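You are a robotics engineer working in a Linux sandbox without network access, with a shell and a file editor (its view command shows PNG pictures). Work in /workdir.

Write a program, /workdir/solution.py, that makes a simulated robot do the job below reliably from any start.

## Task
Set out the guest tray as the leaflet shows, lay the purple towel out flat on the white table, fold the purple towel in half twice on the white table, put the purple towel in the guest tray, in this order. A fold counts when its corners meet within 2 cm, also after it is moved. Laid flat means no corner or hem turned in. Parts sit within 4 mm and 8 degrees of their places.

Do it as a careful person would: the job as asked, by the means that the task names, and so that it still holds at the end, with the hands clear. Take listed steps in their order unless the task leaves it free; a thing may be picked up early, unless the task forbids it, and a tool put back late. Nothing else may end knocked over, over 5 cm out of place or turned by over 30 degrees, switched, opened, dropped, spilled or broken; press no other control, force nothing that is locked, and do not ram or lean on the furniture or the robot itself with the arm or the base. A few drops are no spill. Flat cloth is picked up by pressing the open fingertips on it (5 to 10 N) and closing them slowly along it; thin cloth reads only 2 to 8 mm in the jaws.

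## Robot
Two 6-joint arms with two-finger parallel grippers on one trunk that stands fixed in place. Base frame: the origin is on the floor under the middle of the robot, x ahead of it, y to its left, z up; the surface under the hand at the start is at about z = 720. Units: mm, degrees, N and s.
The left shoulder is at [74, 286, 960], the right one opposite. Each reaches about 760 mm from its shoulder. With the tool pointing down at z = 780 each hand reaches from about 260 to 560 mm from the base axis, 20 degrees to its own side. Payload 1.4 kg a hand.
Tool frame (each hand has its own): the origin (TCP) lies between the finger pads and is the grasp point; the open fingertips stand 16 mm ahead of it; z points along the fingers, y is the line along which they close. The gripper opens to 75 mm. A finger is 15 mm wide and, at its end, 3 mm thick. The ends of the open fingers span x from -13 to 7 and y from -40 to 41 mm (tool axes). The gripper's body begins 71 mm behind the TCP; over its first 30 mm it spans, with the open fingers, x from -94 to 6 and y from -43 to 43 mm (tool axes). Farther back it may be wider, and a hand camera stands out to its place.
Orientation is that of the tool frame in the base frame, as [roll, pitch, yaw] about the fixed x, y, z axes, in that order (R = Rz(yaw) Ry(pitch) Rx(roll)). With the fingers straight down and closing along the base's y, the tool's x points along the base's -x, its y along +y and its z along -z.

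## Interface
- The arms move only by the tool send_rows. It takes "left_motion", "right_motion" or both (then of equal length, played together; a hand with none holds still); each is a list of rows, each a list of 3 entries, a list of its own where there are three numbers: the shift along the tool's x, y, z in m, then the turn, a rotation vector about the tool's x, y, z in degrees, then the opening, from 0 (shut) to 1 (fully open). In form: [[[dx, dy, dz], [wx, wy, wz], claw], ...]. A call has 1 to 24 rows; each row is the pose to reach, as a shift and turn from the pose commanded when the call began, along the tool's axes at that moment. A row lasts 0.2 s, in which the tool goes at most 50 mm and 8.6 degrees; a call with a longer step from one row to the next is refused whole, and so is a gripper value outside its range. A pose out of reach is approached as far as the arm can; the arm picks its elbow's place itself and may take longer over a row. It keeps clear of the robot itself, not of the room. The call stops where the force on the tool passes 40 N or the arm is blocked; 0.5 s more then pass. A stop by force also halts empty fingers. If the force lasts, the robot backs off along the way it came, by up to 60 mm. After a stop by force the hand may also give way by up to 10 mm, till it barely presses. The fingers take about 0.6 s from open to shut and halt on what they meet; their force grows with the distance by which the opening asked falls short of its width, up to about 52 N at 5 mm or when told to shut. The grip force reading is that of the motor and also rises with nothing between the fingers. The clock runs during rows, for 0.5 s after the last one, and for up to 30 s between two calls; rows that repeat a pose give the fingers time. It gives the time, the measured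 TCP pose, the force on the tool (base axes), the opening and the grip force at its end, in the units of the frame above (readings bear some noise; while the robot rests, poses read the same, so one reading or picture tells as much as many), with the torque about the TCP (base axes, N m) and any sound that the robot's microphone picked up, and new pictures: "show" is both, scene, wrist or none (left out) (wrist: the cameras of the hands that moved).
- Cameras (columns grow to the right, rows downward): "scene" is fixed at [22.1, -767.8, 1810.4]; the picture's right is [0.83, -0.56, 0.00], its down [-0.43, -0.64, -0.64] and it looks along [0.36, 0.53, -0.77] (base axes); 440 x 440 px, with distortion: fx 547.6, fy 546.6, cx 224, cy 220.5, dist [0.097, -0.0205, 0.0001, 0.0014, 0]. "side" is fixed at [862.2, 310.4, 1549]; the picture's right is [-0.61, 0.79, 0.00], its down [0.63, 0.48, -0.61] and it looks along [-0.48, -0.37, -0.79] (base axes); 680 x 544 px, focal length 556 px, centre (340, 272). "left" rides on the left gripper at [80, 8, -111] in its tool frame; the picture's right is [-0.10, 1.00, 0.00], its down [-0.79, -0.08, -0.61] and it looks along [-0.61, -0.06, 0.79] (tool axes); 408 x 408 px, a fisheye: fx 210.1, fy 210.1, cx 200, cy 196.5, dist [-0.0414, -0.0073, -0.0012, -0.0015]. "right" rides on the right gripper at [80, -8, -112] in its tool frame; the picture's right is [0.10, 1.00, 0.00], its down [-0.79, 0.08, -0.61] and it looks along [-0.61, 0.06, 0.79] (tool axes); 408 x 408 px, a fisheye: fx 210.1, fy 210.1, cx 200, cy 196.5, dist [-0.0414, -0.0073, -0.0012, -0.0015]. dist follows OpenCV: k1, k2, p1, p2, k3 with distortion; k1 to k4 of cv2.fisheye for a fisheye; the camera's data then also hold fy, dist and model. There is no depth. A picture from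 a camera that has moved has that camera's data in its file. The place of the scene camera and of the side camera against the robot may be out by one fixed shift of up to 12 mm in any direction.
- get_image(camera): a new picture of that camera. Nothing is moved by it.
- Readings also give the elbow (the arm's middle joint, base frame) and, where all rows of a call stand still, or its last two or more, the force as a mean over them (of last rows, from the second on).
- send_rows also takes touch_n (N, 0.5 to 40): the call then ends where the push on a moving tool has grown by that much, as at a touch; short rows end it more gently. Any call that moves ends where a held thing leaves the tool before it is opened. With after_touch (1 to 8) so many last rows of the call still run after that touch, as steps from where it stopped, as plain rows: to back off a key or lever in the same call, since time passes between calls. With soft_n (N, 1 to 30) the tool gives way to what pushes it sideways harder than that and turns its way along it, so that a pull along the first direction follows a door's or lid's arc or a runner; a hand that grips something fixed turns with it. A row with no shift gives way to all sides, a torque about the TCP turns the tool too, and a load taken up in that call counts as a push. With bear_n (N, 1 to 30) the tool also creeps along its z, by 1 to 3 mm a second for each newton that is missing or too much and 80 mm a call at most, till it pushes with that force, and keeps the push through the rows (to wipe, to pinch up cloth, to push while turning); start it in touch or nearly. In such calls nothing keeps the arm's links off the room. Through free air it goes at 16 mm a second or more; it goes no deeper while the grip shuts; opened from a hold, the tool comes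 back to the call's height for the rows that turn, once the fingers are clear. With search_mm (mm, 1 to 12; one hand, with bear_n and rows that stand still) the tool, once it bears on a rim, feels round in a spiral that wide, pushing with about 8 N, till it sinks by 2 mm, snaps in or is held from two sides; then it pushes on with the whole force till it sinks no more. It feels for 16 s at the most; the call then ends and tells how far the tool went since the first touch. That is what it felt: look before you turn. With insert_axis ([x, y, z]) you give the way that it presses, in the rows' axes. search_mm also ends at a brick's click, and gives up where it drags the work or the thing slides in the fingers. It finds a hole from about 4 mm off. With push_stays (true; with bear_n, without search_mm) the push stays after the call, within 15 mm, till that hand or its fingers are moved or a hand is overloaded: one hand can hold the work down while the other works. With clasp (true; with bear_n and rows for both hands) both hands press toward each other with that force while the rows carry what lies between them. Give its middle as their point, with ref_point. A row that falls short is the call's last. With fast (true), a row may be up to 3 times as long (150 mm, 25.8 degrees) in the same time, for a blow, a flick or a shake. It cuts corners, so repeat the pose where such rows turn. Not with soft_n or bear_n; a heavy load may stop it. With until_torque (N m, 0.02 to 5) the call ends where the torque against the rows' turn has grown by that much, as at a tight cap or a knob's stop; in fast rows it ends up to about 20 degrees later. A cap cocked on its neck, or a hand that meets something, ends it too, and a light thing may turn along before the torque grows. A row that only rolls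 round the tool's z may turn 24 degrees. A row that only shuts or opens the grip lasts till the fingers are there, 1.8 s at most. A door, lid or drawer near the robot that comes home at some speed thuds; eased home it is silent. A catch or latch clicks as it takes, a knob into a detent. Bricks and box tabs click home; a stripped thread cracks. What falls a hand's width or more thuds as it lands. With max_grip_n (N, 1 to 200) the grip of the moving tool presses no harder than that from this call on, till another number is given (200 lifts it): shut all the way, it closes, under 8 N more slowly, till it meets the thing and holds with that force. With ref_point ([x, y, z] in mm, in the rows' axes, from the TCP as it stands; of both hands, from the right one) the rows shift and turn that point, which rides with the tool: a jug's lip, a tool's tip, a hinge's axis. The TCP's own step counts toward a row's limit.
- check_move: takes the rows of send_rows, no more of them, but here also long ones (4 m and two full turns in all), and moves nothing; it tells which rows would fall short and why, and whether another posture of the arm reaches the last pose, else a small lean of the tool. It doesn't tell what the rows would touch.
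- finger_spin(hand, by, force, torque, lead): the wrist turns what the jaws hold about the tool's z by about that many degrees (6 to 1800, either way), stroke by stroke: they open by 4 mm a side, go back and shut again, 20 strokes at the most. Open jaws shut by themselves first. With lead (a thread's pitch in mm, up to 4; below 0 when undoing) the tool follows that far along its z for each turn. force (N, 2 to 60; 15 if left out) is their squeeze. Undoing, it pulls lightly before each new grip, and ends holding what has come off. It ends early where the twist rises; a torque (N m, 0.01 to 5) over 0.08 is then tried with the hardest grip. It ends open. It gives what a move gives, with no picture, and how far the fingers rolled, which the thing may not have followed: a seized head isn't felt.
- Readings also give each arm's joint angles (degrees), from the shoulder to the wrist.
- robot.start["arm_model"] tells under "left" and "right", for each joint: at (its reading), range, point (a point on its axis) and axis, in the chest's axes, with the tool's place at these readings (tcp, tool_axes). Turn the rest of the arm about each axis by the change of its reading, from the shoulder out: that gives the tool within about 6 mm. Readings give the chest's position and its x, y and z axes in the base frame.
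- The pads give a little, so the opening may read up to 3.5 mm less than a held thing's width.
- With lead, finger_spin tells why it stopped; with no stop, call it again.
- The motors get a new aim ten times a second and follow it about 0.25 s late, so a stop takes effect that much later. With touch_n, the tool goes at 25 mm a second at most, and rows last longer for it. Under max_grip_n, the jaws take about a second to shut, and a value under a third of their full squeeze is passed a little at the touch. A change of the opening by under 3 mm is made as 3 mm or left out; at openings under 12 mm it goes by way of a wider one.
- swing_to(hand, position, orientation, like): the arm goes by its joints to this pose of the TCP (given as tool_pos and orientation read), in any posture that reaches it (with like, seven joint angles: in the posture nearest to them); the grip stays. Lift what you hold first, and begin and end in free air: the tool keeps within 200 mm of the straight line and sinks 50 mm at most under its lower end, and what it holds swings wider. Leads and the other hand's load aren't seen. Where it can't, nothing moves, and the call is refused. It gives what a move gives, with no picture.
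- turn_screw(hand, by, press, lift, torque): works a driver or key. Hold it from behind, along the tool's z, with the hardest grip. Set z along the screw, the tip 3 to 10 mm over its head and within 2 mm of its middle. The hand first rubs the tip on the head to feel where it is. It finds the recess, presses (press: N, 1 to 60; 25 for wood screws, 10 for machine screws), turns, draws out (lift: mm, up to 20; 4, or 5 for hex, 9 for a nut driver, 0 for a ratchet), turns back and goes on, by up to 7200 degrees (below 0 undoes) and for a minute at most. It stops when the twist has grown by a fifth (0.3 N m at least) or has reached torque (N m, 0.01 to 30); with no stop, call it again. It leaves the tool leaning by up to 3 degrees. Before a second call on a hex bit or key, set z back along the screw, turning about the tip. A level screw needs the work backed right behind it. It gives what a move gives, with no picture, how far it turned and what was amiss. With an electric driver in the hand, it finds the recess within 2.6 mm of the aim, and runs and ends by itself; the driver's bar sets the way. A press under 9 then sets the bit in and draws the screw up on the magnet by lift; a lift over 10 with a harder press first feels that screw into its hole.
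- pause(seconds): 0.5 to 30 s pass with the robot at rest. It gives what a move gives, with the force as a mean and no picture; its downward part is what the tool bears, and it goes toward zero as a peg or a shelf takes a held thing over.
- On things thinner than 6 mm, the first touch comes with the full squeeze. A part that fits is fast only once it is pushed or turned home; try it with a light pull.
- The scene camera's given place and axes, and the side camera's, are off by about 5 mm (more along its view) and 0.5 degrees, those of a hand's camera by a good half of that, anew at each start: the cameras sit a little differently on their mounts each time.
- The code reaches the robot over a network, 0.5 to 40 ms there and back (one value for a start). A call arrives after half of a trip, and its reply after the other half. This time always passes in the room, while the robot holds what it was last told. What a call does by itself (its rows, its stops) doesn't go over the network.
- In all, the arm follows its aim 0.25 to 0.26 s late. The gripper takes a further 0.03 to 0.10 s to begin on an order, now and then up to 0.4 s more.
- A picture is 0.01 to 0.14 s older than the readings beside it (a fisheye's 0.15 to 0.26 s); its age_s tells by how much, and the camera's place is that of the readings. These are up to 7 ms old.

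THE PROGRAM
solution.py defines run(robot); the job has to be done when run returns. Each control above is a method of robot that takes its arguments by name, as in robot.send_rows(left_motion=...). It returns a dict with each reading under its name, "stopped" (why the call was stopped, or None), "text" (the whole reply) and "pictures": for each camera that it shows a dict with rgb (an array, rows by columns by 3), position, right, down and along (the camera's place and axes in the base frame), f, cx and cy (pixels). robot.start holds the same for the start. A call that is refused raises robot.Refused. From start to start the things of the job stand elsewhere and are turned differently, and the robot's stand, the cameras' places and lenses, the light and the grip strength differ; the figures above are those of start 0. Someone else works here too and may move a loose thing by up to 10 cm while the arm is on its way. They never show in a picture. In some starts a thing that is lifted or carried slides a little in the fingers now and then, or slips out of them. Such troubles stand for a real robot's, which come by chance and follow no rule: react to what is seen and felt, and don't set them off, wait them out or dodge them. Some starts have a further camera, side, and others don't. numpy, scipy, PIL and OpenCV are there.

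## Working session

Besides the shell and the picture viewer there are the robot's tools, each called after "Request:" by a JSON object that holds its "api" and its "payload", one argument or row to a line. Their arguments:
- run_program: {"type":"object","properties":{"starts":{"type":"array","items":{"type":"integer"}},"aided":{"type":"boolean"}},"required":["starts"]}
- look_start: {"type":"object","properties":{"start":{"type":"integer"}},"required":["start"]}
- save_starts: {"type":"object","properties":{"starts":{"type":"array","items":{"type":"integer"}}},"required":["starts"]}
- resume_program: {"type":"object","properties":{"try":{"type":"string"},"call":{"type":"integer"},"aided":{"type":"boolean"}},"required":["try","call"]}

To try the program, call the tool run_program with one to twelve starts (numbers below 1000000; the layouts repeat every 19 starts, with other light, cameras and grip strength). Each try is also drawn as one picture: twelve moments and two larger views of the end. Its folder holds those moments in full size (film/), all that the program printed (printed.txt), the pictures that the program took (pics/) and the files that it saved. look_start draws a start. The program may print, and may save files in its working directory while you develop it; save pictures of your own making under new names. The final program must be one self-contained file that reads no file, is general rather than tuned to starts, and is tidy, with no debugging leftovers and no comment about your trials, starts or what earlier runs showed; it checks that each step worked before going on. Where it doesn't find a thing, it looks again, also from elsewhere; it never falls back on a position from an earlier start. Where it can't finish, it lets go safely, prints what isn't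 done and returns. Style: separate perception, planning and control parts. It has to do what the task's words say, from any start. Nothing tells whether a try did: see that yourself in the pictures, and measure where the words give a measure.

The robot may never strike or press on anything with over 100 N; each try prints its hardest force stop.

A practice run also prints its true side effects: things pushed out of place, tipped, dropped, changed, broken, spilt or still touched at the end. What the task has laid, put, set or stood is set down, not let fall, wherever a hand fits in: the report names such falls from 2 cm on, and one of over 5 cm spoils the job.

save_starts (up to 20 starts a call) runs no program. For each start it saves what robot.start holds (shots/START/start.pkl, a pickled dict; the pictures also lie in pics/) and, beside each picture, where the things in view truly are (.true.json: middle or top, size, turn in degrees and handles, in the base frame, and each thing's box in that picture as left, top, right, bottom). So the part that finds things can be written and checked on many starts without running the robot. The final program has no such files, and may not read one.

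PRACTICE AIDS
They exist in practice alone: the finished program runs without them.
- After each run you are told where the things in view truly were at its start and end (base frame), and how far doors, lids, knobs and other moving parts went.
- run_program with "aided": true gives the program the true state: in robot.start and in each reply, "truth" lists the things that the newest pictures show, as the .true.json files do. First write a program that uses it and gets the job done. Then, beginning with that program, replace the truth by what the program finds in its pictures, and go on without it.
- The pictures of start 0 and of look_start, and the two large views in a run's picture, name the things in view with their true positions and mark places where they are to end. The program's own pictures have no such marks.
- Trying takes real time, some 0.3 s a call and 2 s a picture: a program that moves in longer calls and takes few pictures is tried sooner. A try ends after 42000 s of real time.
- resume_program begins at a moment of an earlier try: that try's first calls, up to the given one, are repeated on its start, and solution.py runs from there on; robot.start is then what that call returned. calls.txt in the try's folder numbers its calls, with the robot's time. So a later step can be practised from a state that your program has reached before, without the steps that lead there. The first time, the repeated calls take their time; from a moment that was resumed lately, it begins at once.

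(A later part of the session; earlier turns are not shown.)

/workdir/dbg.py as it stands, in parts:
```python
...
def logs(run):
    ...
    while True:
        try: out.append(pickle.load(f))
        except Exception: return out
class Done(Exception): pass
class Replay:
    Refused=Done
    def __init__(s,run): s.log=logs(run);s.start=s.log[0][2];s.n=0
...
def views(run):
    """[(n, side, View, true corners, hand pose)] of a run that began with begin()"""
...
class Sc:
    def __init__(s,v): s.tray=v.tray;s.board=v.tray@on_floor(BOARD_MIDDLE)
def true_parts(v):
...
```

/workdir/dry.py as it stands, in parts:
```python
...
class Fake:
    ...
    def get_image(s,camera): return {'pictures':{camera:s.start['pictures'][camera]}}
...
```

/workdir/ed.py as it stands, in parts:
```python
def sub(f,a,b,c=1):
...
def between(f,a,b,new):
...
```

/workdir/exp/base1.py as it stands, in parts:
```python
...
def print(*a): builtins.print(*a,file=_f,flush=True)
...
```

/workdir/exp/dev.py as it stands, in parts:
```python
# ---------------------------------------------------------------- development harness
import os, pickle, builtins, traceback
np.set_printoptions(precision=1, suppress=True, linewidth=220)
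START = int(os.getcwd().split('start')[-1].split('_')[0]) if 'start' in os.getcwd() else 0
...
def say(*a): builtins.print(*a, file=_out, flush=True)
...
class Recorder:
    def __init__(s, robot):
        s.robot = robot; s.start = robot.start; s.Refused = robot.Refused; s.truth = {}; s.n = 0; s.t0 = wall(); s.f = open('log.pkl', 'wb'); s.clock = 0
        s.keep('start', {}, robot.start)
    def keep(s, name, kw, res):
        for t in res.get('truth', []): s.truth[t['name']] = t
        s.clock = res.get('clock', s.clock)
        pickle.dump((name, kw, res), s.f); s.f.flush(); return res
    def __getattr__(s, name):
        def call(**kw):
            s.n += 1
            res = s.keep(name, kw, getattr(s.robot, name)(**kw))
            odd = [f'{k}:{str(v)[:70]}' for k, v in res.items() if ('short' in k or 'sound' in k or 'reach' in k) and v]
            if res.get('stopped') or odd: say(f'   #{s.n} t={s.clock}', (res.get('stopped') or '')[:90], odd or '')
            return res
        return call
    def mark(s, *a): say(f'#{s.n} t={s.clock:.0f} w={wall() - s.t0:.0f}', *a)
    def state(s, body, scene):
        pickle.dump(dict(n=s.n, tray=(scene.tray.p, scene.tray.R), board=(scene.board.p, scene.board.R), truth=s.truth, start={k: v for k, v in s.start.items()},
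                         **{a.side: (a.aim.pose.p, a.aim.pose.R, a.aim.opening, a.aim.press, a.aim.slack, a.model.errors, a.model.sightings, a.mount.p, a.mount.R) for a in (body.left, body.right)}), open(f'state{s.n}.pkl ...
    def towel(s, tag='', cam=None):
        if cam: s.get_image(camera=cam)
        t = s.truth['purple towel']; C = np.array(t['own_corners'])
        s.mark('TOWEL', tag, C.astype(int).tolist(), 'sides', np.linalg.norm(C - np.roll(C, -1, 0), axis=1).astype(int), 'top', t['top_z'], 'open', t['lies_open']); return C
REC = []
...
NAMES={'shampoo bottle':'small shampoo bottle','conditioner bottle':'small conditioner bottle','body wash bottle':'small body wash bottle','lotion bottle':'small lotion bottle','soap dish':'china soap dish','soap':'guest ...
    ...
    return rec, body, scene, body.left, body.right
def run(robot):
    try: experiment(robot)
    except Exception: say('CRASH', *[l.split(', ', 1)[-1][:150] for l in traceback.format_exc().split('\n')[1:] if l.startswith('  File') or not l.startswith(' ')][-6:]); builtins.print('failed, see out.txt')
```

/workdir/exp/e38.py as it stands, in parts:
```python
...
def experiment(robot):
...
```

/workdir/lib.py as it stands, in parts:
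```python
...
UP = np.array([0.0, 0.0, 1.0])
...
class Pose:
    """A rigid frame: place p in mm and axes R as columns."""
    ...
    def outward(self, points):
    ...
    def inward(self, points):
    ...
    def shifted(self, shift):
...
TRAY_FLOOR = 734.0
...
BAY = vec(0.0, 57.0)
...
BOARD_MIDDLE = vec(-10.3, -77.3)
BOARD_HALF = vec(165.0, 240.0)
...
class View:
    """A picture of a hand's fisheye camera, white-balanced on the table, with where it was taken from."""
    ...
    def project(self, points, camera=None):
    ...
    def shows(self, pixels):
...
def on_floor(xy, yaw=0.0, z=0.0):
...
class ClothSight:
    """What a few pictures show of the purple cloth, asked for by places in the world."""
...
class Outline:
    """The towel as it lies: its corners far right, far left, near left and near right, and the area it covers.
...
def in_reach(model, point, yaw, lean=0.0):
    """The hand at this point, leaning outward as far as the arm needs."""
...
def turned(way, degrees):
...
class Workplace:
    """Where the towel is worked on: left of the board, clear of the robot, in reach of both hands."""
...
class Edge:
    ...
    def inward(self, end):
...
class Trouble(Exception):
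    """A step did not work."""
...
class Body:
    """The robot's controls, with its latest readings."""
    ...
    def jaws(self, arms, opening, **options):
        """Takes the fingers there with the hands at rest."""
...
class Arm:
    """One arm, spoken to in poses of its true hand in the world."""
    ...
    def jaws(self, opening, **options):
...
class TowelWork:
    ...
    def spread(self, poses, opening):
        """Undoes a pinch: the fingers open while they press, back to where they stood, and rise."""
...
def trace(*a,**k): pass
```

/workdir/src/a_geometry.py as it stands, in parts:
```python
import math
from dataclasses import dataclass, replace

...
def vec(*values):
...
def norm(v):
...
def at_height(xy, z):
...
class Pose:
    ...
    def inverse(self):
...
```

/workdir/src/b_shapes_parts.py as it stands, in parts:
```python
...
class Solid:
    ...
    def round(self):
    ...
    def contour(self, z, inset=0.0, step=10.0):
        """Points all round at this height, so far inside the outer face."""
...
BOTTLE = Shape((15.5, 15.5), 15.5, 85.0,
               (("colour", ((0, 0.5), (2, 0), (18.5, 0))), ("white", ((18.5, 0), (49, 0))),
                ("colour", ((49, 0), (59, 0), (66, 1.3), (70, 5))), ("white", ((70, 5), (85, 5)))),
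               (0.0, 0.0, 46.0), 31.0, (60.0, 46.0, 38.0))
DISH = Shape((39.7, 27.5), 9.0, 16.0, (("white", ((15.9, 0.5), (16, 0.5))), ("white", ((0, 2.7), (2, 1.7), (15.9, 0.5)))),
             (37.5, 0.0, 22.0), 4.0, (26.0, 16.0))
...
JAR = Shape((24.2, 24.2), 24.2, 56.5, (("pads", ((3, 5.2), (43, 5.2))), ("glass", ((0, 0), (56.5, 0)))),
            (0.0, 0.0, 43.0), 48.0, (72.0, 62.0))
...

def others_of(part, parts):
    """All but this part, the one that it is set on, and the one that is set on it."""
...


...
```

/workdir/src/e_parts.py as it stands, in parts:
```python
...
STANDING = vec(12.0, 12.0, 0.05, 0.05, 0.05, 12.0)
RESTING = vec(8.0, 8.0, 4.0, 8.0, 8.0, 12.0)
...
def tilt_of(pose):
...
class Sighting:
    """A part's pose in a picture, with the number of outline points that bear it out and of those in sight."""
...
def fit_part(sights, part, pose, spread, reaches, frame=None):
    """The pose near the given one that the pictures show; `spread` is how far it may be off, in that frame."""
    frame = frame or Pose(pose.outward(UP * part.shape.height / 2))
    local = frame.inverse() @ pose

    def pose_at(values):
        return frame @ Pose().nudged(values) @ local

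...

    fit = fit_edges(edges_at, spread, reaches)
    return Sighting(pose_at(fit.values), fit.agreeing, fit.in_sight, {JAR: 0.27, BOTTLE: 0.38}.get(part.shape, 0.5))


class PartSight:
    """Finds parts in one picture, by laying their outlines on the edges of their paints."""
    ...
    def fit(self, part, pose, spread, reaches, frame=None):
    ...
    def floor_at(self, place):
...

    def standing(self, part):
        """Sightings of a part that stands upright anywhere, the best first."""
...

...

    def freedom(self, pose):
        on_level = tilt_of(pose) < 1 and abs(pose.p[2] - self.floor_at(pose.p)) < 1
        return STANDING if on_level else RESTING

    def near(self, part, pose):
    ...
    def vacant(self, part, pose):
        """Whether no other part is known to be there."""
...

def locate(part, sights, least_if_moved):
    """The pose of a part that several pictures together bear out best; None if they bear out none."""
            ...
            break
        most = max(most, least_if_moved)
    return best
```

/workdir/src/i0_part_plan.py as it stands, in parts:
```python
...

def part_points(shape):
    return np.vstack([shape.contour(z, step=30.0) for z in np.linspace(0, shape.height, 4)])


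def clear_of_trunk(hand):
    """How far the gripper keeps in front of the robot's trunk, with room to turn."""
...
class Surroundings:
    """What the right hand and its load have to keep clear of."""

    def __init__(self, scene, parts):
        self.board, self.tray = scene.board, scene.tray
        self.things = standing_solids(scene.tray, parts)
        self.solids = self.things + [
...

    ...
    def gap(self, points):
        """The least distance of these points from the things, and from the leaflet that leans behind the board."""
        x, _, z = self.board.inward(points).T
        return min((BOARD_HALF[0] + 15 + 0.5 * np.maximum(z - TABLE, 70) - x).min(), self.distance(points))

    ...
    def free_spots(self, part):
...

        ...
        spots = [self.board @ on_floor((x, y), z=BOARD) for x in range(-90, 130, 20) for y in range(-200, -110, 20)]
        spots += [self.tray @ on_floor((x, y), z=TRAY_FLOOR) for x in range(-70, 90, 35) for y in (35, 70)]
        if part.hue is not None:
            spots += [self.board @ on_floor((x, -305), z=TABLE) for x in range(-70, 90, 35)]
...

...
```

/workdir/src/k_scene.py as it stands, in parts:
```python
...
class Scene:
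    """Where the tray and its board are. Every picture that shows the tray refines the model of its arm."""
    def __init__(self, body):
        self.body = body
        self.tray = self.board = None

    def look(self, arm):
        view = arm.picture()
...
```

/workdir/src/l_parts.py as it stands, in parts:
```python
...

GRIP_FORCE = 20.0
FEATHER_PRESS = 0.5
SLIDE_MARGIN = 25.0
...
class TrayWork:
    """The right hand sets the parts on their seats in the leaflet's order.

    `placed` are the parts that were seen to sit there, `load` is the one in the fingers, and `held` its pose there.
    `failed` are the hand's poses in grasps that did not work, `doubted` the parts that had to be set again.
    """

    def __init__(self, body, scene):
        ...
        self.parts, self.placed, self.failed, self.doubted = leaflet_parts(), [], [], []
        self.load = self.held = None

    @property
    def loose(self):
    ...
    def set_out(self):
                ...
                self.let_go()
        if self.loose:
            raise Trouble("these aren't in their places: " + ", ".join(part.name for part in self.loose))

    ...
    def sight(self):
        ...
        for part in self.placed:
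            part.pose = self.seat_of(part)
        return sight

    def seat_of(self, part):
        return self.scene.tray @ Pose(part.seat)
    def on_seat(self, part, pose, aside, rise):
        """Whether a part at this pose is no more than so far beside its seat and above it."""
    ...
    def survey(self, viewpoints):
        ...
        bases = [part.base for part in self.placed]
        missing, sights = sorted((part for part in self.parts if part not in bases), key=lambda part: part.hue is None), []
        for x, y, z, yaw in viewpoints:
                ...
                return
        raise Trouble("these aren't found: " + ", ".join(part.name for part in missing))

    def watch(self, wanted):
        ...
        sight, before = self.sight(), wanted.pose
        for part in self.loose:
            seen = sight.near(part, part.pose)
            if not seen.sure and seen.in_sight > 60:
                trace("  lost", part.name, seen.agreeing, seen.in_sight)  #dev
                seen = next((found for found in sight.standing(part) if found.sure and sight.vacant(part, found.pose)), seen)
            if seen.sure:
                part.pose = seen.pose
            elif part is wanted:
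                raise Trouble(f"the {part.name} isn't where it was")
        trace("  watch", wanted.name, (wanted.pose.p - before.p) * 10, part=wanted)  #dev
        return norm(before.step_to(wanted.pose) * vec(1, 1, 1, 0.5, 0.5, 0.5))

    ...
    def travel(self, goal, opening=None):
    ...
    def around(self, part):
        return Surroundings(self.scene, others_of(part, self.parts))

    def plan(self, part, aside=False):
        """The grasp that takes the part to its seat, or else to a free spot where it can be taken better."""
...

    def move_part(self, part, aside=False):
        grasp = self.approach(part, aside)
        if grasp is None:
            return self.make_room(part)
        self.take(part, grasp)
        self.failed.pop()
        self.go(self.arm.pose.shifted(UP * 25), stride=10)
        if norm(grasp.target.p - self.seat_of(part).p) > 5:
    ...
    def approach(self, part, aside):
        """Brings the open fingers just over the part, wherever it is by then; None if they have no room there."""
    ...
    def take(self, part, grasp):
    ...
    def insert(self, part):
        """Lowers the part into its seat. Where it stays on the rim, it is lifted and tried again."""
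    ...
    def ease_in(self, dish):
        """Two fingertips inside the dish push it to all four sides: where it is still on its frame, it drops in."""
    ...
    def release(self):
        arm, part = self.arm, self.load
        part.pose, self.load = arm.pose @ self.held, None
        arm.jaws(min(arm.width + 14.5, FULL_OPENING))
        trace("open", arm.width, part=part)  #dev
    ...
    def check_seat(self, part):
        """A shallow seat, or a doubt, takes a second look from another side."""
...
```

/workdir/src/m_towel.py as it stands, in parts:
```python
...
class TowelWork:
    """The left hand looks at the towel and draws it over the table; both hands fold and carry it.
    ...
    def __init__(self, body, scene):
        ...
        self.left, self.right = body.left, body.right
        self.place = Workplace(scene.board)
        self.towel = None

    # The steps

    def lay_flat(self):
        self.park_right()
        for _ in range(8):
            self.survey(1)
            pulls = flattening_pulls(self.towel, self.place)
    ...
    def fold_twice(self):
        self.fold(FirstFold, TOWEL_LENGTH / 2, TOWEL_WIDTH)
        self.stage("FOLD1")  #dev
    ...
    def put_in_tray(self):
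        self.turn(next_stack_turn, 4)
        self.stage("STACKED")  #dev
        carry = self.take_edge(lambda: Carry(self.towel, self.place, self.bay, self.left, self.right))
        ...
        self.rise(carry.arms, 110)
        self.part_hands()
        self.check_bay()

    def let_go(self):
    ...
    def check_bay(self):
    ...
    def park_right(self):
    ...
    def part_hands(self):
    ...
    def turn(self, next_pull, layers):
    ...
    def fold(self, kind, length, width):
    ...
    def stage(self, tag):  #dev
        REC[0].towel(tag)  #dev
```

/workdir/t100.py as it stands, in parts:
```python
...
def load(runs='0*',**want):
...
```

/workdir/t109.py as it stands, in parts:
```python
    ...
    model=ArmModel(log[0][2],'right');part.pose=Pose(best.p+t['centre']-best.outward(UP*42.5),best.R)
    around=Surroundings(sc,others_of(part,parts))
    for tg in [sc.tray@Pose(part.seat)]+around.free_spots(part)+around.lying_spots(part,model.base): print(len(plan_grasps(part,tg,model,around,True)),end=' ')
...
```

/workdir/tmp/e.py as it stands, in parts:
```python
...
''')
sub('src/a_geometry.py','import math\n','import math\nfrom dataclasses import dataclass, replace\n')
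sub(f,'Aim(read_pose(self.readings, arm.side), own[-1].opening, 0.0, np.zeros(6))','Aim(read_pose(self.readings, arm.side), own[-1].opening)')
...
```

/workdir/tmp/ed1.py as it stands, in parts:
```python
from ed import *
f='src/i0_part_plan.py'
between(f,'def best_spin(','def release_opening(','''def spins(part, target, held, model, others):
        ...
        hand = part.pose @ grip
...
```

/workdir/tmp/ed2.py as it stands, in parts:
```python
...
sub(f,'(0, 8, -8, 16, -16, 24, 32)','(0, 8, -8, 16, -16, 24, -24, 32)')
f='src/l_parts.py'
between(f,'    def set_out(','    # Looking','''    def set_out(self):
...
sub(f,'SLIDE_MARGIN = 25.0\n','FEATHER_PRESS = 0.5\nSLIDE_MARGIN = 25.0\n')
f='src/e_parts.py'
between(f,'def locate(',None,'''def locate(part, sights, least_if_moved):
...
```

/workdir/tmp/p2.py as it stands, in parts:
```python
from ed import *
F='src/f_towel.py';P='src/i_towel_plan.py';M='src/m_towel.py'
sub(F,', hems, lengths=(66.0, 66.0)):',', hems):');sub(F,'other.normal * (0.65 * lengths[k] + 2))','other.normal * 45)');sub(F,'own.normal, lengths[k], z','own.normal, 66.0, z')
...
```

View /workdir/tmp/a.png

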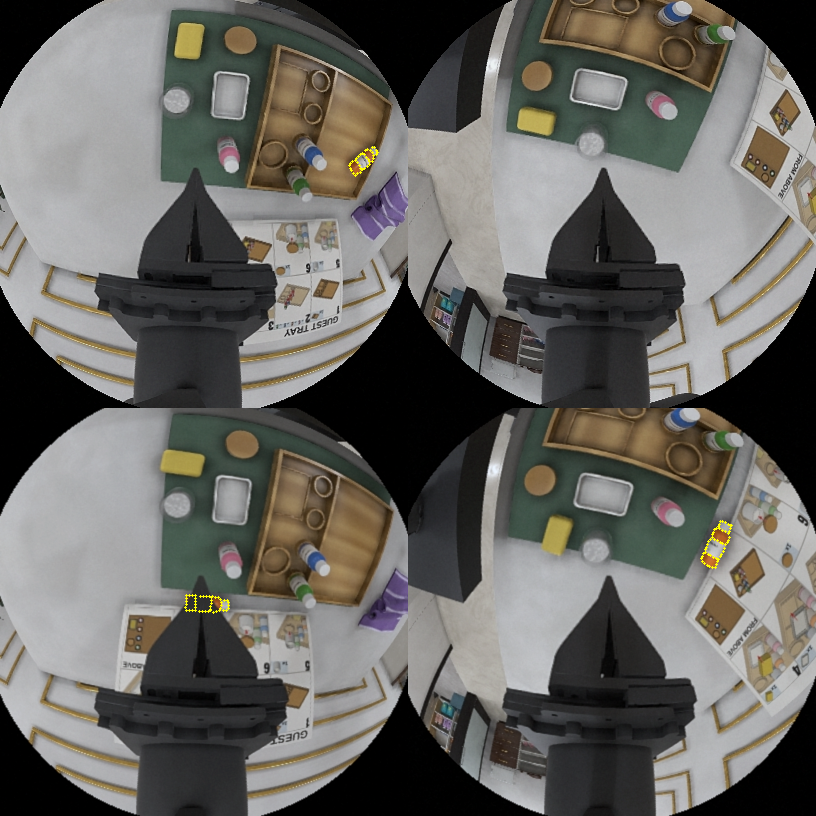

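```bash
cd /workdir && python - <<'E'
from ed import *
f='src/e_parts.py'
sub(f,'''    """The pose near the given one that the pictures show; `spread` is how far it may be off, in that frame."""
    frame = frame or Pose(pose.outward(UP * part.shape.height / 2))
''','''    """The pose near the given one that the pictures show; `spread` is how far it may be off, in that frame.

    Without a frame the part is taken to rest on something.
    """
    rests, frame = frame is None, frame or Pose(pose.outward(UP * part.shape.height / 2))
''')
sub(f,'''    return Sighting(pose_at(fit.values), fit.agreeing, fit.in_sight, {JAR''','''    pose = pose_at(fit.values)
    if rests and spread[2] > 1:
        pose = max(sights, key=lambda sight: sight.view.shows(sight.view.project(pose.p[None]))[0]).above_floor(part, pose)
    return Sighting(pose, fit.agreeing, fit.in_sight, {JAR''')
sub(f,'''    def standing(self, part):''','''    def above_floor(self, part, pose):
        """The pose drawn toward the camera till nothing of the part is under the floor."""
        depth = max(self.floor_at(point) - point[2] for point in pose.outward(part_points(part.shape)))
        way = self.view.camera.p - pose.p
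        return pose.shifted(way / way[2] * max(depth - 1, 0))

    def standing(self, part):''')
between(f,'def locate(part, sights, least_if_moved):','        most = max(most, least_if_moved)\n','''def locate(part, sights, least_if_moved, may_lean):
    """The pose of a part that several pictures together bear out best; None if they bear out none."""
    most, best = 12.0, None
    for search in (PartSight.as_before, PartSight.standing, PartSight.toppled):
        for found in [found for sight in sights for found in search(sight, part)[:2] if found.sure and sight.vacant(part, found.pose)]:
            seen = fit_part(sights, part, found.pose, sights[0].freedom(found.pose), (5, 3, 2, 2))
            if seen.merit > most:
                most, best = seen.merit, seen.pose
        trace("  locate", part.name, search.__name__, round(most), best and best.p)  #dev
        if best is not None and not may_lean and (most > 24 or part.shape is not BOTTLE):
            break
''')
sub(f,"        most = max(most, least_if_moved)\n","        most = max(most if best is None else 1.15 * most + 3, least_if_moved)\n")
sub(f,'''    def freedom(self, pose):
        on_level = tilt_of(pose) < 1 and abs(pose.p[2] - self.floor_at(pose.p)) < 1
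        return STANDING if on_level else RESTING
''','''    def on_level(self, pose):
        return tilt_of(pose) < 1 and abs(pose.p[2] - self.floor_at(pose.p)) < 1

    def freedom(self, pose):
        return STANDING if self.on_level(pose) else RESTING
''')
# part_points belongs with the shapes
g='src/i0_part_plan.py'
sub(g,'''def part_points(shape):
    return np.vstack([shape.contour(z, step=30.0) for z in np.linspace(0, shape.height, 4)])


''','')
sub('src/b_shapes_parts.py','''def others_of(part, parts):''','''def part_points(shape):
    return np.vstack([shape.contour(z, step=30.0) for z in np.linspace(0, shape.height, 4)])


def others_of(part, parts):''')
sub(g,'''    """What the right hand and its load have to keep clear of."""

    def __init__(self, scene, parts):
        self.board, self.tray = scene.board, scene.tray
''','''    """What the right hand and its load have to keep clear of. The leaflet leans behind the board and these points."""

    def __init__(self, scene, parts, before_leaflet=()):
        self.board, self.tray = scene.board, scene.tray
        self.leaflet_x = max([BOARD_HALF[0] + 15] + [self.board.inward(point)[0] for point in before_leaflet])
''')
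sub(g,'''        """The least distance of these points from the things, and from the leaflet that leans behind the board."""''','''        """The least distance of these points from the things and from the leaflet."""''')
sub(g,"min((BOARD_HALF[0] + 15 + 0.5","min((self.leaflet_x + 0.5")
f='src/l_parts.py'
sub(f,"        return Surroundings(self.scene, others_of(part, self.parts))\n\n    def plan","        return Surroundings(self.scene, others_of(part, self.parts), part.pose.outward(part_points(part.shape)))\n\n    def plan")
sub(f,'''    `failed` are the hand's poses in grasps that did not work, `doubted` the parts that had to be set again.
''','''    `failed` are the hand's poses in grasps that did not work, `doubted` the parts that had to be set again,
    `handled` the last part that the hand went for, and `sights` what it has seen since it last let go of one.
''')
sub(f,"        self.load = self.held = None\n\n    @property","        self.load = self.held = self.handled = None\n        self.sights = []\n\n    @property")
sub(f,'''            part.pose = self.seat_of(part)
        return sight
''','''            part.pose = self.seat_of(part)
        self.sights = self.sights[-2:] + [sight]
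        return sight
''')
between(f,"        missing, sights = sorted(","        raise Trouble(\"these aren't found",'''        missing = sorted((part for part in self.parts if part not in bases), key=lambda part: part.hue is None)
        self.sights = []
        for count, (x, y, z, yaw) in enumerate(viewpoints):
            self.travel(in_reach(self.arm.model, self.scene.board.outward((x, y, z)), yaw), opening=0)
            self.sight()
            for part in list(missing) if count else ():
                pose = locate(part, self.sights, 30.0 if part in self.placed else 12.0, part is self.handled and part in self.loose)
                if pose is not None:
                    missing.remove(part)
                    part.pose = pose
                    if part in self.placed and not self.on_seat(part, pose, 9.0, 9.0):
                        self.placed.remove(part)
            if not missing or (count > 2 and all(part in self.placed for part in missing)):
                return
''')
between(f,"        for part in self.loose:\n            seen = sight.near",'        trace("  watch"','''        for part in self.loose:
            level = sight.on_level(part.pose)
            seen = fit_part([sight] if level else self.sights, part, part.pose, sight.freedom(part.pose), (8, 5, 3, 2, 2))
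            if level and not seen.sure and seen.in_sight > 60:
                trace("  lost", part.name, seen.agreeing, seen.in_sight)  #dev
                seen = next((found for found in sight.standing(part) if found.sure and sight.vacant(part, found.pose)), seen)
            if seen.sure:
                part.pose = seen.pose
            elif part is wanted and level:
                raise Trouble(f"the {part.name} isn't where it was")
''')
sub(f,'''    def move_part(self, part, aside=False):
        grasp = self.approach(part, aside)
''','''    def move_part(self, part, aside=False):
        self.handled = part
        if part.shape is DISH and not aside and self.on_seat(part, part.pose, 9.0, 9.0):
            self.ease_in(part)
            return self.check_seat(part)
        grasp = self.approach(part, aside)
''')
sub(f,'''        part.pose, self.load = arm.pose @ self.held, None
        arm.jaws(min(arm.width + 14.5''','''        part.pose, self.load, self.sights = arm.pose @ self.held, None, []
        arm.jaws(min(arm.width + 14.5''')
E
grep -n "def near" -A4 src/e_parts.py; python build.py >/dev/null; sed -i 's/around=Surroundings(sc,others_of(part,parts))/around=Surroundings(sc,others_of(part,parts),part.pose.outward(part_points(part.shape)))/; s/part.pose=Pose(best.p+t\[.centre.\]-best.outward(UP\*42.5),best.R)/part.pose=best/' t109.py; python t109.py; cat build.py ed.py; cat exp/e35.py
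```

```text
209:    def near(self, part, pose):
210-        """The part at this pose, or near there."""
211-        return self.fit(part, pose, self.freedom(pose), (8, 5, 3, 2, 2))
212-
213-    def vacant(self, part, pose):
031_start4 [(126, array([ 270.8, -424.1, 1075.3])), (128, array([ 327. , -331.3, 1061.1]))] {'centre': [382.0, -49.0, 749.0], 'size': [31.0, 31.0, 85.0], 'yaw': -128.0, 'tilt': 90, 'foot_top_z': [731.0, 767.0]}
31 [-0.3  4.1 -0.1] 26 [ 0.7  3.4 -0.4] [-0.8  0.6 -0. ]
4 5 2 5 8 15 8 29 27 15 16 18 22 24 
031_start18 [(128, array([ 278.8, -326.5, 1069.7])), (130, array([ 323. , -233.9, 1053. ]))] {'centre': [535.0, -286.0, 736.0], 'size': [31.0, 31.0, 85.0], 'yaw': 2.0, 'tilt': 90, 'foot_top_z': [720.0, 751.0]}
9 [-4.7 -3.  11.3] 34 [-3.4 -1.1  4.6] [ 0.1  1.  -0.1]
47 [ 1.   0.1 -2. ] 51 [ 1.   0.  -1.9] [-0.  1. -0.]
1 3 1 1 14 15 11 27 27 15 15 15 20 28 
import glob,sys
def source(final=False):
    text=''.join(open(f).read() for f in sorted(glob.glob('/workdir/src/*.py')))
    return ''.join(l for l in text.splitlines(True) if not(final and l.rstrip().endswith('#dev')))
if __name__=='__main__':
    open('/workdir/lib.py','w').write(source()+'\ndef trace(*a,**k): pass\n')
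    if len(sys.argv)>1: open('/workdir/solution.py','w').write(source(True) if sys.argv[1]=='final' else source()+'\n\n'+open('/workdir/exp/dev.py').read()+'\n\n'+open(sys.argv[1]).read())
def sub(f,a,b,c=1):
    f='/workdir/'+f;s=open(f).read();assert s.count(a)>=1,(f,a);open(f,'w').write(s.replace(a,b) if c==0 else s.replace(a,b,c))
def between(f,a,b,new):
    f='/workdir/'+f;s=open(f).read();i=s.index(a);j=s.index(b,i) if b else len(s);open(f,'w').write(s[:i]+new+s[j:])
TUNE={"sweep":(22,15),('bite',1):30,('bite',2):44,('outside',1):18,('outside',2):18,('stripe',1):7,('stripe',-1):3,'per height':1.5,
 ('right',1):(12,30,27,55,.4,16.5),('left',1):(0,20,3,43,.85,12),('right',2):(25,26,-4,0,0,12),('left',2):(-20,26,-1,0,0,12),
 ('back',1,1):0,('back',1,-1):0,('back',2,-1):5,('back',2,1):1,('tip',-1):36,('tip',1):36,('tilt',1):0,('tilt',2):5,('level',1):1,('level',2):2,
 ('outside',4):14,('level',4):7,('tilt',4):7,('bite',4):48,'inset':42,('leans',True):((12,27,8),(25,35,35)),('leans',False):((28,32,8),(20,25,22))}
def fake_towel(rec,w,scene,short=False):
        C=[np.array(rec.truth['purple towel']['own_corners'])[:,:2]];p=w.place
        def rect(c,hx,hy,h=0,hems=(True,False)): return Outline([np.array(c)+turned(vec(a*hx,b*hy),h) for a,b in((1,-1),(1,1),(-1,1),(-1,-1))],1,hems)
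        S=rect((392,p.turned[1]),68,102,0,(False,True))
        seq=[Outline(C[0],1,(True,False)),rect((p.near+205,p.middle),205,135),rect((394,p.middle),102,135),rect((432,p.middle+90),102,135,-43),rect(p.turned,135,102,4,(False,True)),S]
        seq+=[rect(p.stacked+25,68,102,38,(False,True))]+[rect(p.stacked+vec(*eval(os.environ.get('OFF','0,0'))),102,68,p.stacked_heading+float(os.environ.get('DH',0)))]*5
        if C[0][:2,0].mean()<p.far-30: seq.insert(1,rect((p.far-120,p.middle),120,135))
        if short: return seq[-1]
        globals()['find_towel']=lambda *a:seq.pop(0)
        ClothSight.corner=ClothSight.edge=ClothSight.stripe=lambda *a,**k:None;scene.look=lambda a:a.picture()
def experiment(robot):
    rec,body,scene,L,R=begin(robot)
    w=TowelWork(body,scene)
    if rec.fake: fake_towel(rec,w,scene)
    say('variant',(-1,0),'yb',w.place.board_side)
    w.park_right()
    if rec.fake and os.environ.get('SHORT'): t=fake_towel(rec,w,scene,True);L.move(in_reach(L.model,(400,w.place.middle,930),0))
    else:
        t=w.lay_flat();rec.towel('FLAT')
        t=w.fold_once(t);rec.towel('FOLD1')
        t=w.turn_doubled(t);rec.towel('TURNED')
        t=w.fold_again(t);rec.towel('FOLD2')
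        t=w.turn_stack(t);rec.towel('STACKED');rec.state(body,scene)
    say('use C');w.carry(t,scene.tray@Pose(at_height(BAY,TRAY_FLOOR)));w.part_hands();rec.towel('END')
```

```bash
cd /workdir && ls -la runs/044_start0 runs/041_start160 | awk '{print $5,$9}' | tr '\n' ' '; ls runs/044_start0/pics | head -5; ls runs/044_start0/pics | wc -l; du -sh runs/044_start0/pics; cat t97.py t45.py; python - <<'E'
import pickle
f=open('/workdir/runs/044_start0/log.pkl','rb');n=0;sz={}
while True:
    try: r=pickle.load(f)
    except Exception: break
    sz.setdefault(r[0],[]).append(len(pickle.dumps(r)))
    if r[0]=='send_rows': last=r
print({k:(len(v),sum(v)//len(v)) for k,v in sz.items()});print(last[2].keys(),last[2]['pictures'].keys())
E
```

```text
    4096 . 12288 .. 1 .t 4525 calls.txt 4096 film 1132753 film.png 27005383 log.pkl 6156 out.txt 4096 pics 0 printed.txt 127228 solution.py 000_left.json
000_left.png
000_right.json
000_right.png
000_scene.json
102
13M	runs/044_start0/pics
"""per start: gaps at FOLD2/STACKED/END (horizontal max, 3D max), carry stages"""
import sys,glob,re,numpy as np,itertools
def gap(C): return max(np.linalg.norm((a-b)[:2]) for a,b in itertools.combinations(C,2))
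def gap3(C): return max(np.linalg.norm(a-b) for a,b in itertools.combinations(C,2))
for d in sorted(glob.glob(f'runs/{sys.argv[1]}_start*'),key=lambda d:int(d.split('start')[1])):
    L=open(d+'/out.txt').read().split('\n');out=[d.split('start')[1]];T={}
    for l in L:
        m=re.search(r'TOWEL (\w+) (\[\[.*?\]\])',l)
        if m: T[m[1]]=np.array(eval(m[2]))
    out+=['%s %2d/%2d'%(k[0],gap(T[k]),gap3(T[k])) for k in('FOLD2','STACKED','END') if k in T]
    i=next((n for n,l in enumerate(L) if l.startswith('use')),len(L))
    out.append('tows %d'%sum('drawn' in l for l in L[next((n for n,l in enumerate(L) if 'TOWEL FOLD2' in l),0):i]))
    out.append('w '+' '.join('/'.join(re.findall(r'\] (\d+\.\d+) \|',l)) for l in L[i:] if 'pinched' in l))
    for tag in('held','over','down'):
        for l in L[i:]:
            if f' {tag} ' in l:
                C=np.array(eval(l.split('TRUE ')[1].split(' ')[0]));w=re.findall(r'\] (\d+\.\d+) ',l)[:2];D=C[[1,2,3]]-C[0]
                out.append('%s %s c1-c2 %s'%(tag[0],'/'.join(w),str((C[1]-C[2]).tolist()).replace(' ','')))
    out+=[l[:60] for l in L[i:] if 'reach' in l or 'CRASH' in l][:2]
    print(' | '.join(out))
import sys,re,glob,numpy as np
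def f(D): return str(np.round(D).astype(int).tolist()).replace(' ','').replace('],[','|').replace('[[','[').replace(']]',']')
rows=[];show=sys.argv[2].split(',') if len(sys.argv)>2 else ['FOLD2','AGAIN','END']
for fn in glob.glob(f'runs/{sys.argv[1]}_start*/out.txt'):
    o=[];M=False;W=[]
    for l in open(fn):
        if l.startswith('variant'): o+=[l[8:].split('yb')[0].replace(' ',''),fn.split('start')[1][:-8].rjust(2)];M=l.startswith('variant (1,')
        if 'CRASH' in l: o.append(l[-70:].strip())
        if ' pinched ' in l: W.append('/'.join(re.findall(r'\] (\S+) \|',l)))
        m=re.search(r'TOWEL (\w+) (\[\[.*?\]\])',l)
        if not m: continue
        C=np.array(eval(m[2]),float);top=re.search(r'top (\d+)',l)[1]
        if m[1]=='FOLD1':
            v=(C[1]-C[0])[:2];v/=np.linalg.norm(v);A=np.array([[v[1],-v[0],0],[v[0],v[1],0],[0,0,1]]).T
            o.append('w'+','.join(W)+' 1:'+f(np.array([C[2]-C[1],C[3]-C[0]])@A));W=[]
        elif m[1] in show:
            order=[0,3,2,1] if M else [1,2,3,0];D=C[order]-C[order[0]]
            D=D if m[1]=='END' else np.c_[D[:,1]*(1 if M else -1),D[:,0],D[:,2]]
            H=np.linalg.norm(D[:,None,:2]-D[None,:,:2],axis=2)
            o.append(('w'+','.join(W)+' ')*bool(W)+m[1][0]+f(D[1:])+f'={H.max():.0f}');W=[]
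    rows.append(' '.join(o))
print('(u hemward, v outward, z) bottom to top');print(*sorted(rows),sep='\n')
{'start': (1, 2696753), 'get_image': (47, 502150), 'send_rows': (154, 4396), 'check_move': (12, 2540)}
dict_keys(['stopped', 'text', 'clock', 'left_tool_pos', 'left_orientation', 'left_force', 'left_mean force', 'left_wrist_torque', 'left_gripper_width', 'left_grasp_force', 'left_joint angles', 'left_elbow', 'right_tool_pos', 'right_orientation', 'right_force', 'right_mean force', 'right_wrist_torque', 'right_gripper_width', 'right_grasp_force', 'right_joint angles', 'right_elbow', "right joints allow a turn about the tool's z of", 'chest position', 'chest axes', 'truth', 'pictures']) dict_keys([])ls: cannot access 'runs/041_start160': No such file or directory
```

```bash
cd /workdir && cat > src/z_run.py <<'E'


# =============================================================================
# The job as a whole
# =============================================================================


def run(robot):
    body = Body(robot)
    scene = Scene(body)
    tray, towel = TrayWork(body, scene), TowelWork(body, scene)
    steps = [("finding the tray", scene.get_ready, None),
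             ("setting out the tray", tray.set_out, tray.let_go),
             ("laying the towel flat", towel.lay_flat, towel.let_go),
             ("folding the towel twice", towel.fold_twice, towel.let_go),
             ("putting the towel in the tray", towel.put_in_tray, towel.let_go),
             ("checking the tray", tray.set_out, tray.let_go)]
    for done, (name, step, let_go) in enumerate(steps):
        try:
            step()
        except (Trouble, robot.Refused) as trouble:
            print(f"Stopped at {name}: {trouble}. Not done: {', '.join(name for name, _, _ in steps[done:])}.")
            trace("STOPPED", name, trouble)  #dev
            with contextlib.suppress(Trouble, robot.Refused):
                if let_go:
                    let_go()
            return
    print("The tray is set out, and the towel lies folded in it.")
E
python - <<'E'
from ed import *
sub('src/a_geometry.py','import math\n','import contextlib\nimport functools\nimport math\n')
f='src/m_towel.py'
sub(f,'''        self.place = Workplace(scene.board)
        self.towel = None
''','''        self.towel = None

    @functools.cached_property
    def place(self):
        return Workplace(self.scene.board)
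''')
sub(f,'''    def lay_flat(self):
        self.park_right()
''','''    def lay_flat(self):
        trace("variant", self.place.board_side)  #dev
        self.park_right()
''')
sub(f,'''        self.fold(FirstFold,''','''        self.stage("FLAT")  #dev
        self.fold(FirstFold,''')
sub(f,'''        self.turn(next_stack_turn, 4)
''','''        self.stage("FOLD2")  #dev
        self.turn(next_stack_turn, 4)
''')
sub(f,'''        self.part_hands()
        self.check_bay()
''','''        self.scene.bay_taken = True
        self.part_hands()
        self.stage("END")  #dev
        self.check_bay()
''')
sub(f,"        REC[0].towel(tag)  #dev","        REC[0].towel(tag); tag in ('FLAT', 'FOLD1', 'TURNED', 'FOLD2', 'STACKED') and REC[0].state(self.body, self.scene)  #dev")
sub('src/k_scene.py','''        self.tray = self.board = None
''','''        self.tray = self.board = None
        self.bay_taken = False
''')
g='src/i0_part_plan.py'
sub(g,"        self.board, self.tray = scene.board, scene.tray\n","        self.board, self.tray, self.bay_taken = scene.board, scene.tray, scene.bay_taken\n")
sub(g,"        spots += [self.tray @ on_floor((x, y), z=TRAY_FLOOR) for x in range(-70, 90, 35) for y in (35, 70)]\n","        if not self.bay_taken:\n            spots += [self.tray @ on_floor((x, y), z=TRAY_FLOOR) for x in range(-70, 90, 35) for y in (35, 70)]\n")
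f='src/l_parts.py'
sub(f,'''        if self.loose:
            raise Trouble("these aren't in''','''        self.arm.jaws(0, max_grip_n=FULL_GRIP)
        if self.loose:
            raise Trouble("these aren't in''')
sub(f,"GRIP_FORCE = 20.0\n","GRIP_FORCE, FULL_GRIP = 20.0, 200.0\n")
# harness
d='exp/dev.py'
sub(d,"import os, pickle, builtins, traceback\n","import os, pickle, builtins, traceback, copy\nreal_run = run\n")
between(d,"    def keep(s, name, kw, res):","    def __getattr__",'''    def keep(s, name, kw, res):
        for t in res.get('truth', []): s.raw[t['name']] = t
        if s.scene is not None and s.scene.tray is not None and s.frame is None and 'bamboo guest tray' in s.raw:
            t = s.raw['bamboo guest tray']; s.frame = s.scene.tray @ on_floor(t['centre'], t['yaw'] + 90).inverse(); say('frame', s.scene.tray.p - at_height(t['centre'], 0), round(s.frame.yaw, 1))
        for k, t in s.raw.items():
            s.truth[k] = t if s.frame is None else {**t, 'centre': s.frame.outward(t['centre']), 'yaw': t.get('yaw', 0) + s.frame.yaw, **({'own_corners': s.frame.outward(t['own_corners'])} if 'own_corners' in t else {})}
        s.clock = res.get('clock', s.clock); small = dict(res); s.flush_view()
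        if name != 'start': small['pictures'] = {k: {**p, 'rgb': cv2.imencode('.jpg', np.asarray(p['rgb']), [cv2.IMWRITE_JPEG_QUALITY, 97, cv2.IMWRITE_JPEG_SAMPLING_FACTOR, cv2.IMWRITE_JPEG_SAMPLING_FACTOR_444])[1].ravel()} for k, p in res.get('pictures', {}).items()}
        pickle.dump((name, kw, small), s.f); s.f.flush(); return res
    def flush_view(s):
        if s.view is not None and s.scene is not None and s.scene.tray is not None:
            n, side, v, hand, tag, truth = s.view
            pickle.dump(dict(n=n, side=side, camera=(v.camera.p, v.camera.R), mount=(v.mount.p, v.mount.R), opening=v.opening, hand=(hand.p, hand.R), tag=tag, tray=(s.scene.tray.p, s.scene.tray.R), truth=truth), s.fv); s.fv.flush()
        s.view = None
''')
sub(d,"s.truth = {}; s.n = 0;","s.truth = {}; s.raw = {}; s.scene = s.frame = s.view = None; s.fv = open('views.pkl', 'wb'); s.n = 0;")
sub(d,"        if cam: s.get_image(camera=cam)\n","        if cam: s.get_image(camera=cam)\n        if 'purple towel' not in s.truth: return s.mark('STAGE', tag)\n")
sub(d,"C.astype(int).tolist(), 'sides'","np.round(C).astype(int).tolist(), 'sides'")
sub(d,"def run(robot):\n    try: experiment(robot)",'''_picture, _scene_init = Arm.picture, Scene.__init__
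def picture(arm):
    import sys; v = _picture(arm); f = sys._getframe(1); tag = []
    while f and len(tag) < 5: tag.append(f.f_code.co_name); f = f.f_back
    if REC: REC[0].view = (REC[0].n, arm.side, v, arm.pose, tag, dict(REC[0].truth))
    return v
def scene_init(s, body): _scene_init(s, body); REC[0].scene = s
Arm.picture, Scene.__init__ = picture, scene_init
def whole(robot):
    rec = Recorder(robot); REC[:] = [rec]; rec.fake = getattr(type(robot), 'fake', False)
    if rec.fake: fake_all(rec)
    real_run(rec); rec.mark('DONE'); rec.flush_view()
def fake_all(rec):
    def ready(scene):
        scene.tray = on_floor(rec.truth['bamboo guest tray']['centre']); scene.board = scene.tray @ on_floor(BOARD_MIDDLE)
    Scene.find_tray = ready; Scene.sight_tray = lambda s, arm: True; Scene.look = lambda s, arm: arm.picture()
    def true(p):
        t = rec.truth[NAMES[p.name]]; return on_floor(t['centre'], t['yaw'] + 90, t['foot_top_z'][0])
    G = globals(); G['locate'] = lambda p, *s: p.pose or true(p); G['fit_part'] = lambda s, p, pose, *a: Sighting(pose, 100, 100, .5)
    TrayWork.on_seat = lambda w, p, pose, *a: norm((pose.p - w.seat_of(p).p)[:2]) < 9; take = TrayWork.take
    def t(w, p, g):
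        R = w.arm; jaws = R.jaws
        def j(o, **k): jaws(g.width); R.width = g.width
        R.jaws = j; take(w, p, g); R.jaws = jaws
    TrayWork.take = t
    if os.environ.get('NOPARTS'): TrayWork.set_out = lambda w: None
    seq = []
    def rect(c, hx, hy, h=0, hems=(True, False)): return Outline([np.array(c) + turned(vec(a * hx, b * hy), h) for a, b in ((1, -1), (1, 1), (-1, 1), (-1, -1))], 1, hems)
    def find(*a):
        if not seq:
            p = Workplace(rec.scene.board); C = np.array(rec.truth['purple towel']['own_corners'])[:, :2]
            seq.extend([Outline(C, 1, (True, False)), rect((p.near + 205, p.middle), 205, 135), rect((394, p.middle), 102, 135), rect((432, p.middle + 90), 102, 135, -43), rect(p.turned, 135, 102, 4, (False, True)),
                        rect((392, p.turned[1]), 68, 102, 0, (False, True)), rect(p.stacked + 25, 68, 102, 38, (False, True)), rect(p.stacked + vec(*eval(os.environ.get('OFF', '0,0'))), 102, 68, p.stacked_heading + float(os.environ.get('DH', 0))), rect(rec.scene.tray.p[:2] + BAY, 102, 68)])
            if C[:2, 0].mean() < p.far - 30: seq.insert(1, rect((p.far - 120, p.middle), 120, 135))
        return seq.pop(0)
    G['find_towel'] = find; ClothSight.edge = ClothSight.stripe = lambda *a, **k: None; ClothSight.corner = lambda s, guess, *a: guess
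def run(robot):
    try: globals().get('experiment', whole)(robot)''')
open('/workdir/exp/whole.py','w').write('')
sub('dbg.py',"        try: out.append(pickle.load(f))\n        except Exception: return out\n","        try: out.append(pickle.load(f))\n        except Exception: return out\n        for p in out[-1][2].get('pictures',{}).values():\n            if np.ndim(p['rgb'])==1: p['rgb']=cv2.imdecode(p['rgb'],1)\n")
open('/workdir/dbg.py','a').write('''def seen(run,tag=None):
    """Views of a whole run, with .n .side .tag .truth .tray .pose (hand)"""
    log=logs(run);f=open(f'/workdir/runs/{run}/views.pkl','rb');out=[];W={'left':[],'right':[]}
    while True:
        try: d=pickle.load(f)
        except Exception: return out
        if tag and tag not in d['tag']: continue
        v=View(log[d['n']][2]['pictures'][d['side']],Pose(*d['camera']),Pose(*d['mount']),d['opening'],W[d['side']])
        v.n,v.side,v.tag,v.truth,v.tray,v.pose,v.run=d['n'],d['side'],d['tag'],d['truth'],Pose(*d['tray']),Pose(*d['hand']),run;out.append(v)
''')
sub('dbg.py',"s.board=v.tray@on_floor(BOARD_MIDDLE)","s.board=v.tray@on_floor(BOARD_MIDDLE);s.bay_taken=False")
E
python build.py exp/whole.py && time (timeout 550 python dry.py 0 3 2>&1 | grep -E "=====|CRASH|TROUBLE|LIMIT|STOPPED|DONE|Stopped|Error|set out|doubtful" | cut -c1-250 | head -30)
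```

```text
===== 0
CRASH line 1651, in move line 1615, in send line 2557, in call line 2545, in keep KeyError: 'centre' 
===== 3
CRASH line 1651, in move line 1615, in send line 2557, in call line 2545, in keep KeyError: 'centre' 
real	0m3.583s
user	0m2.107s
sys	0m0.273s
```

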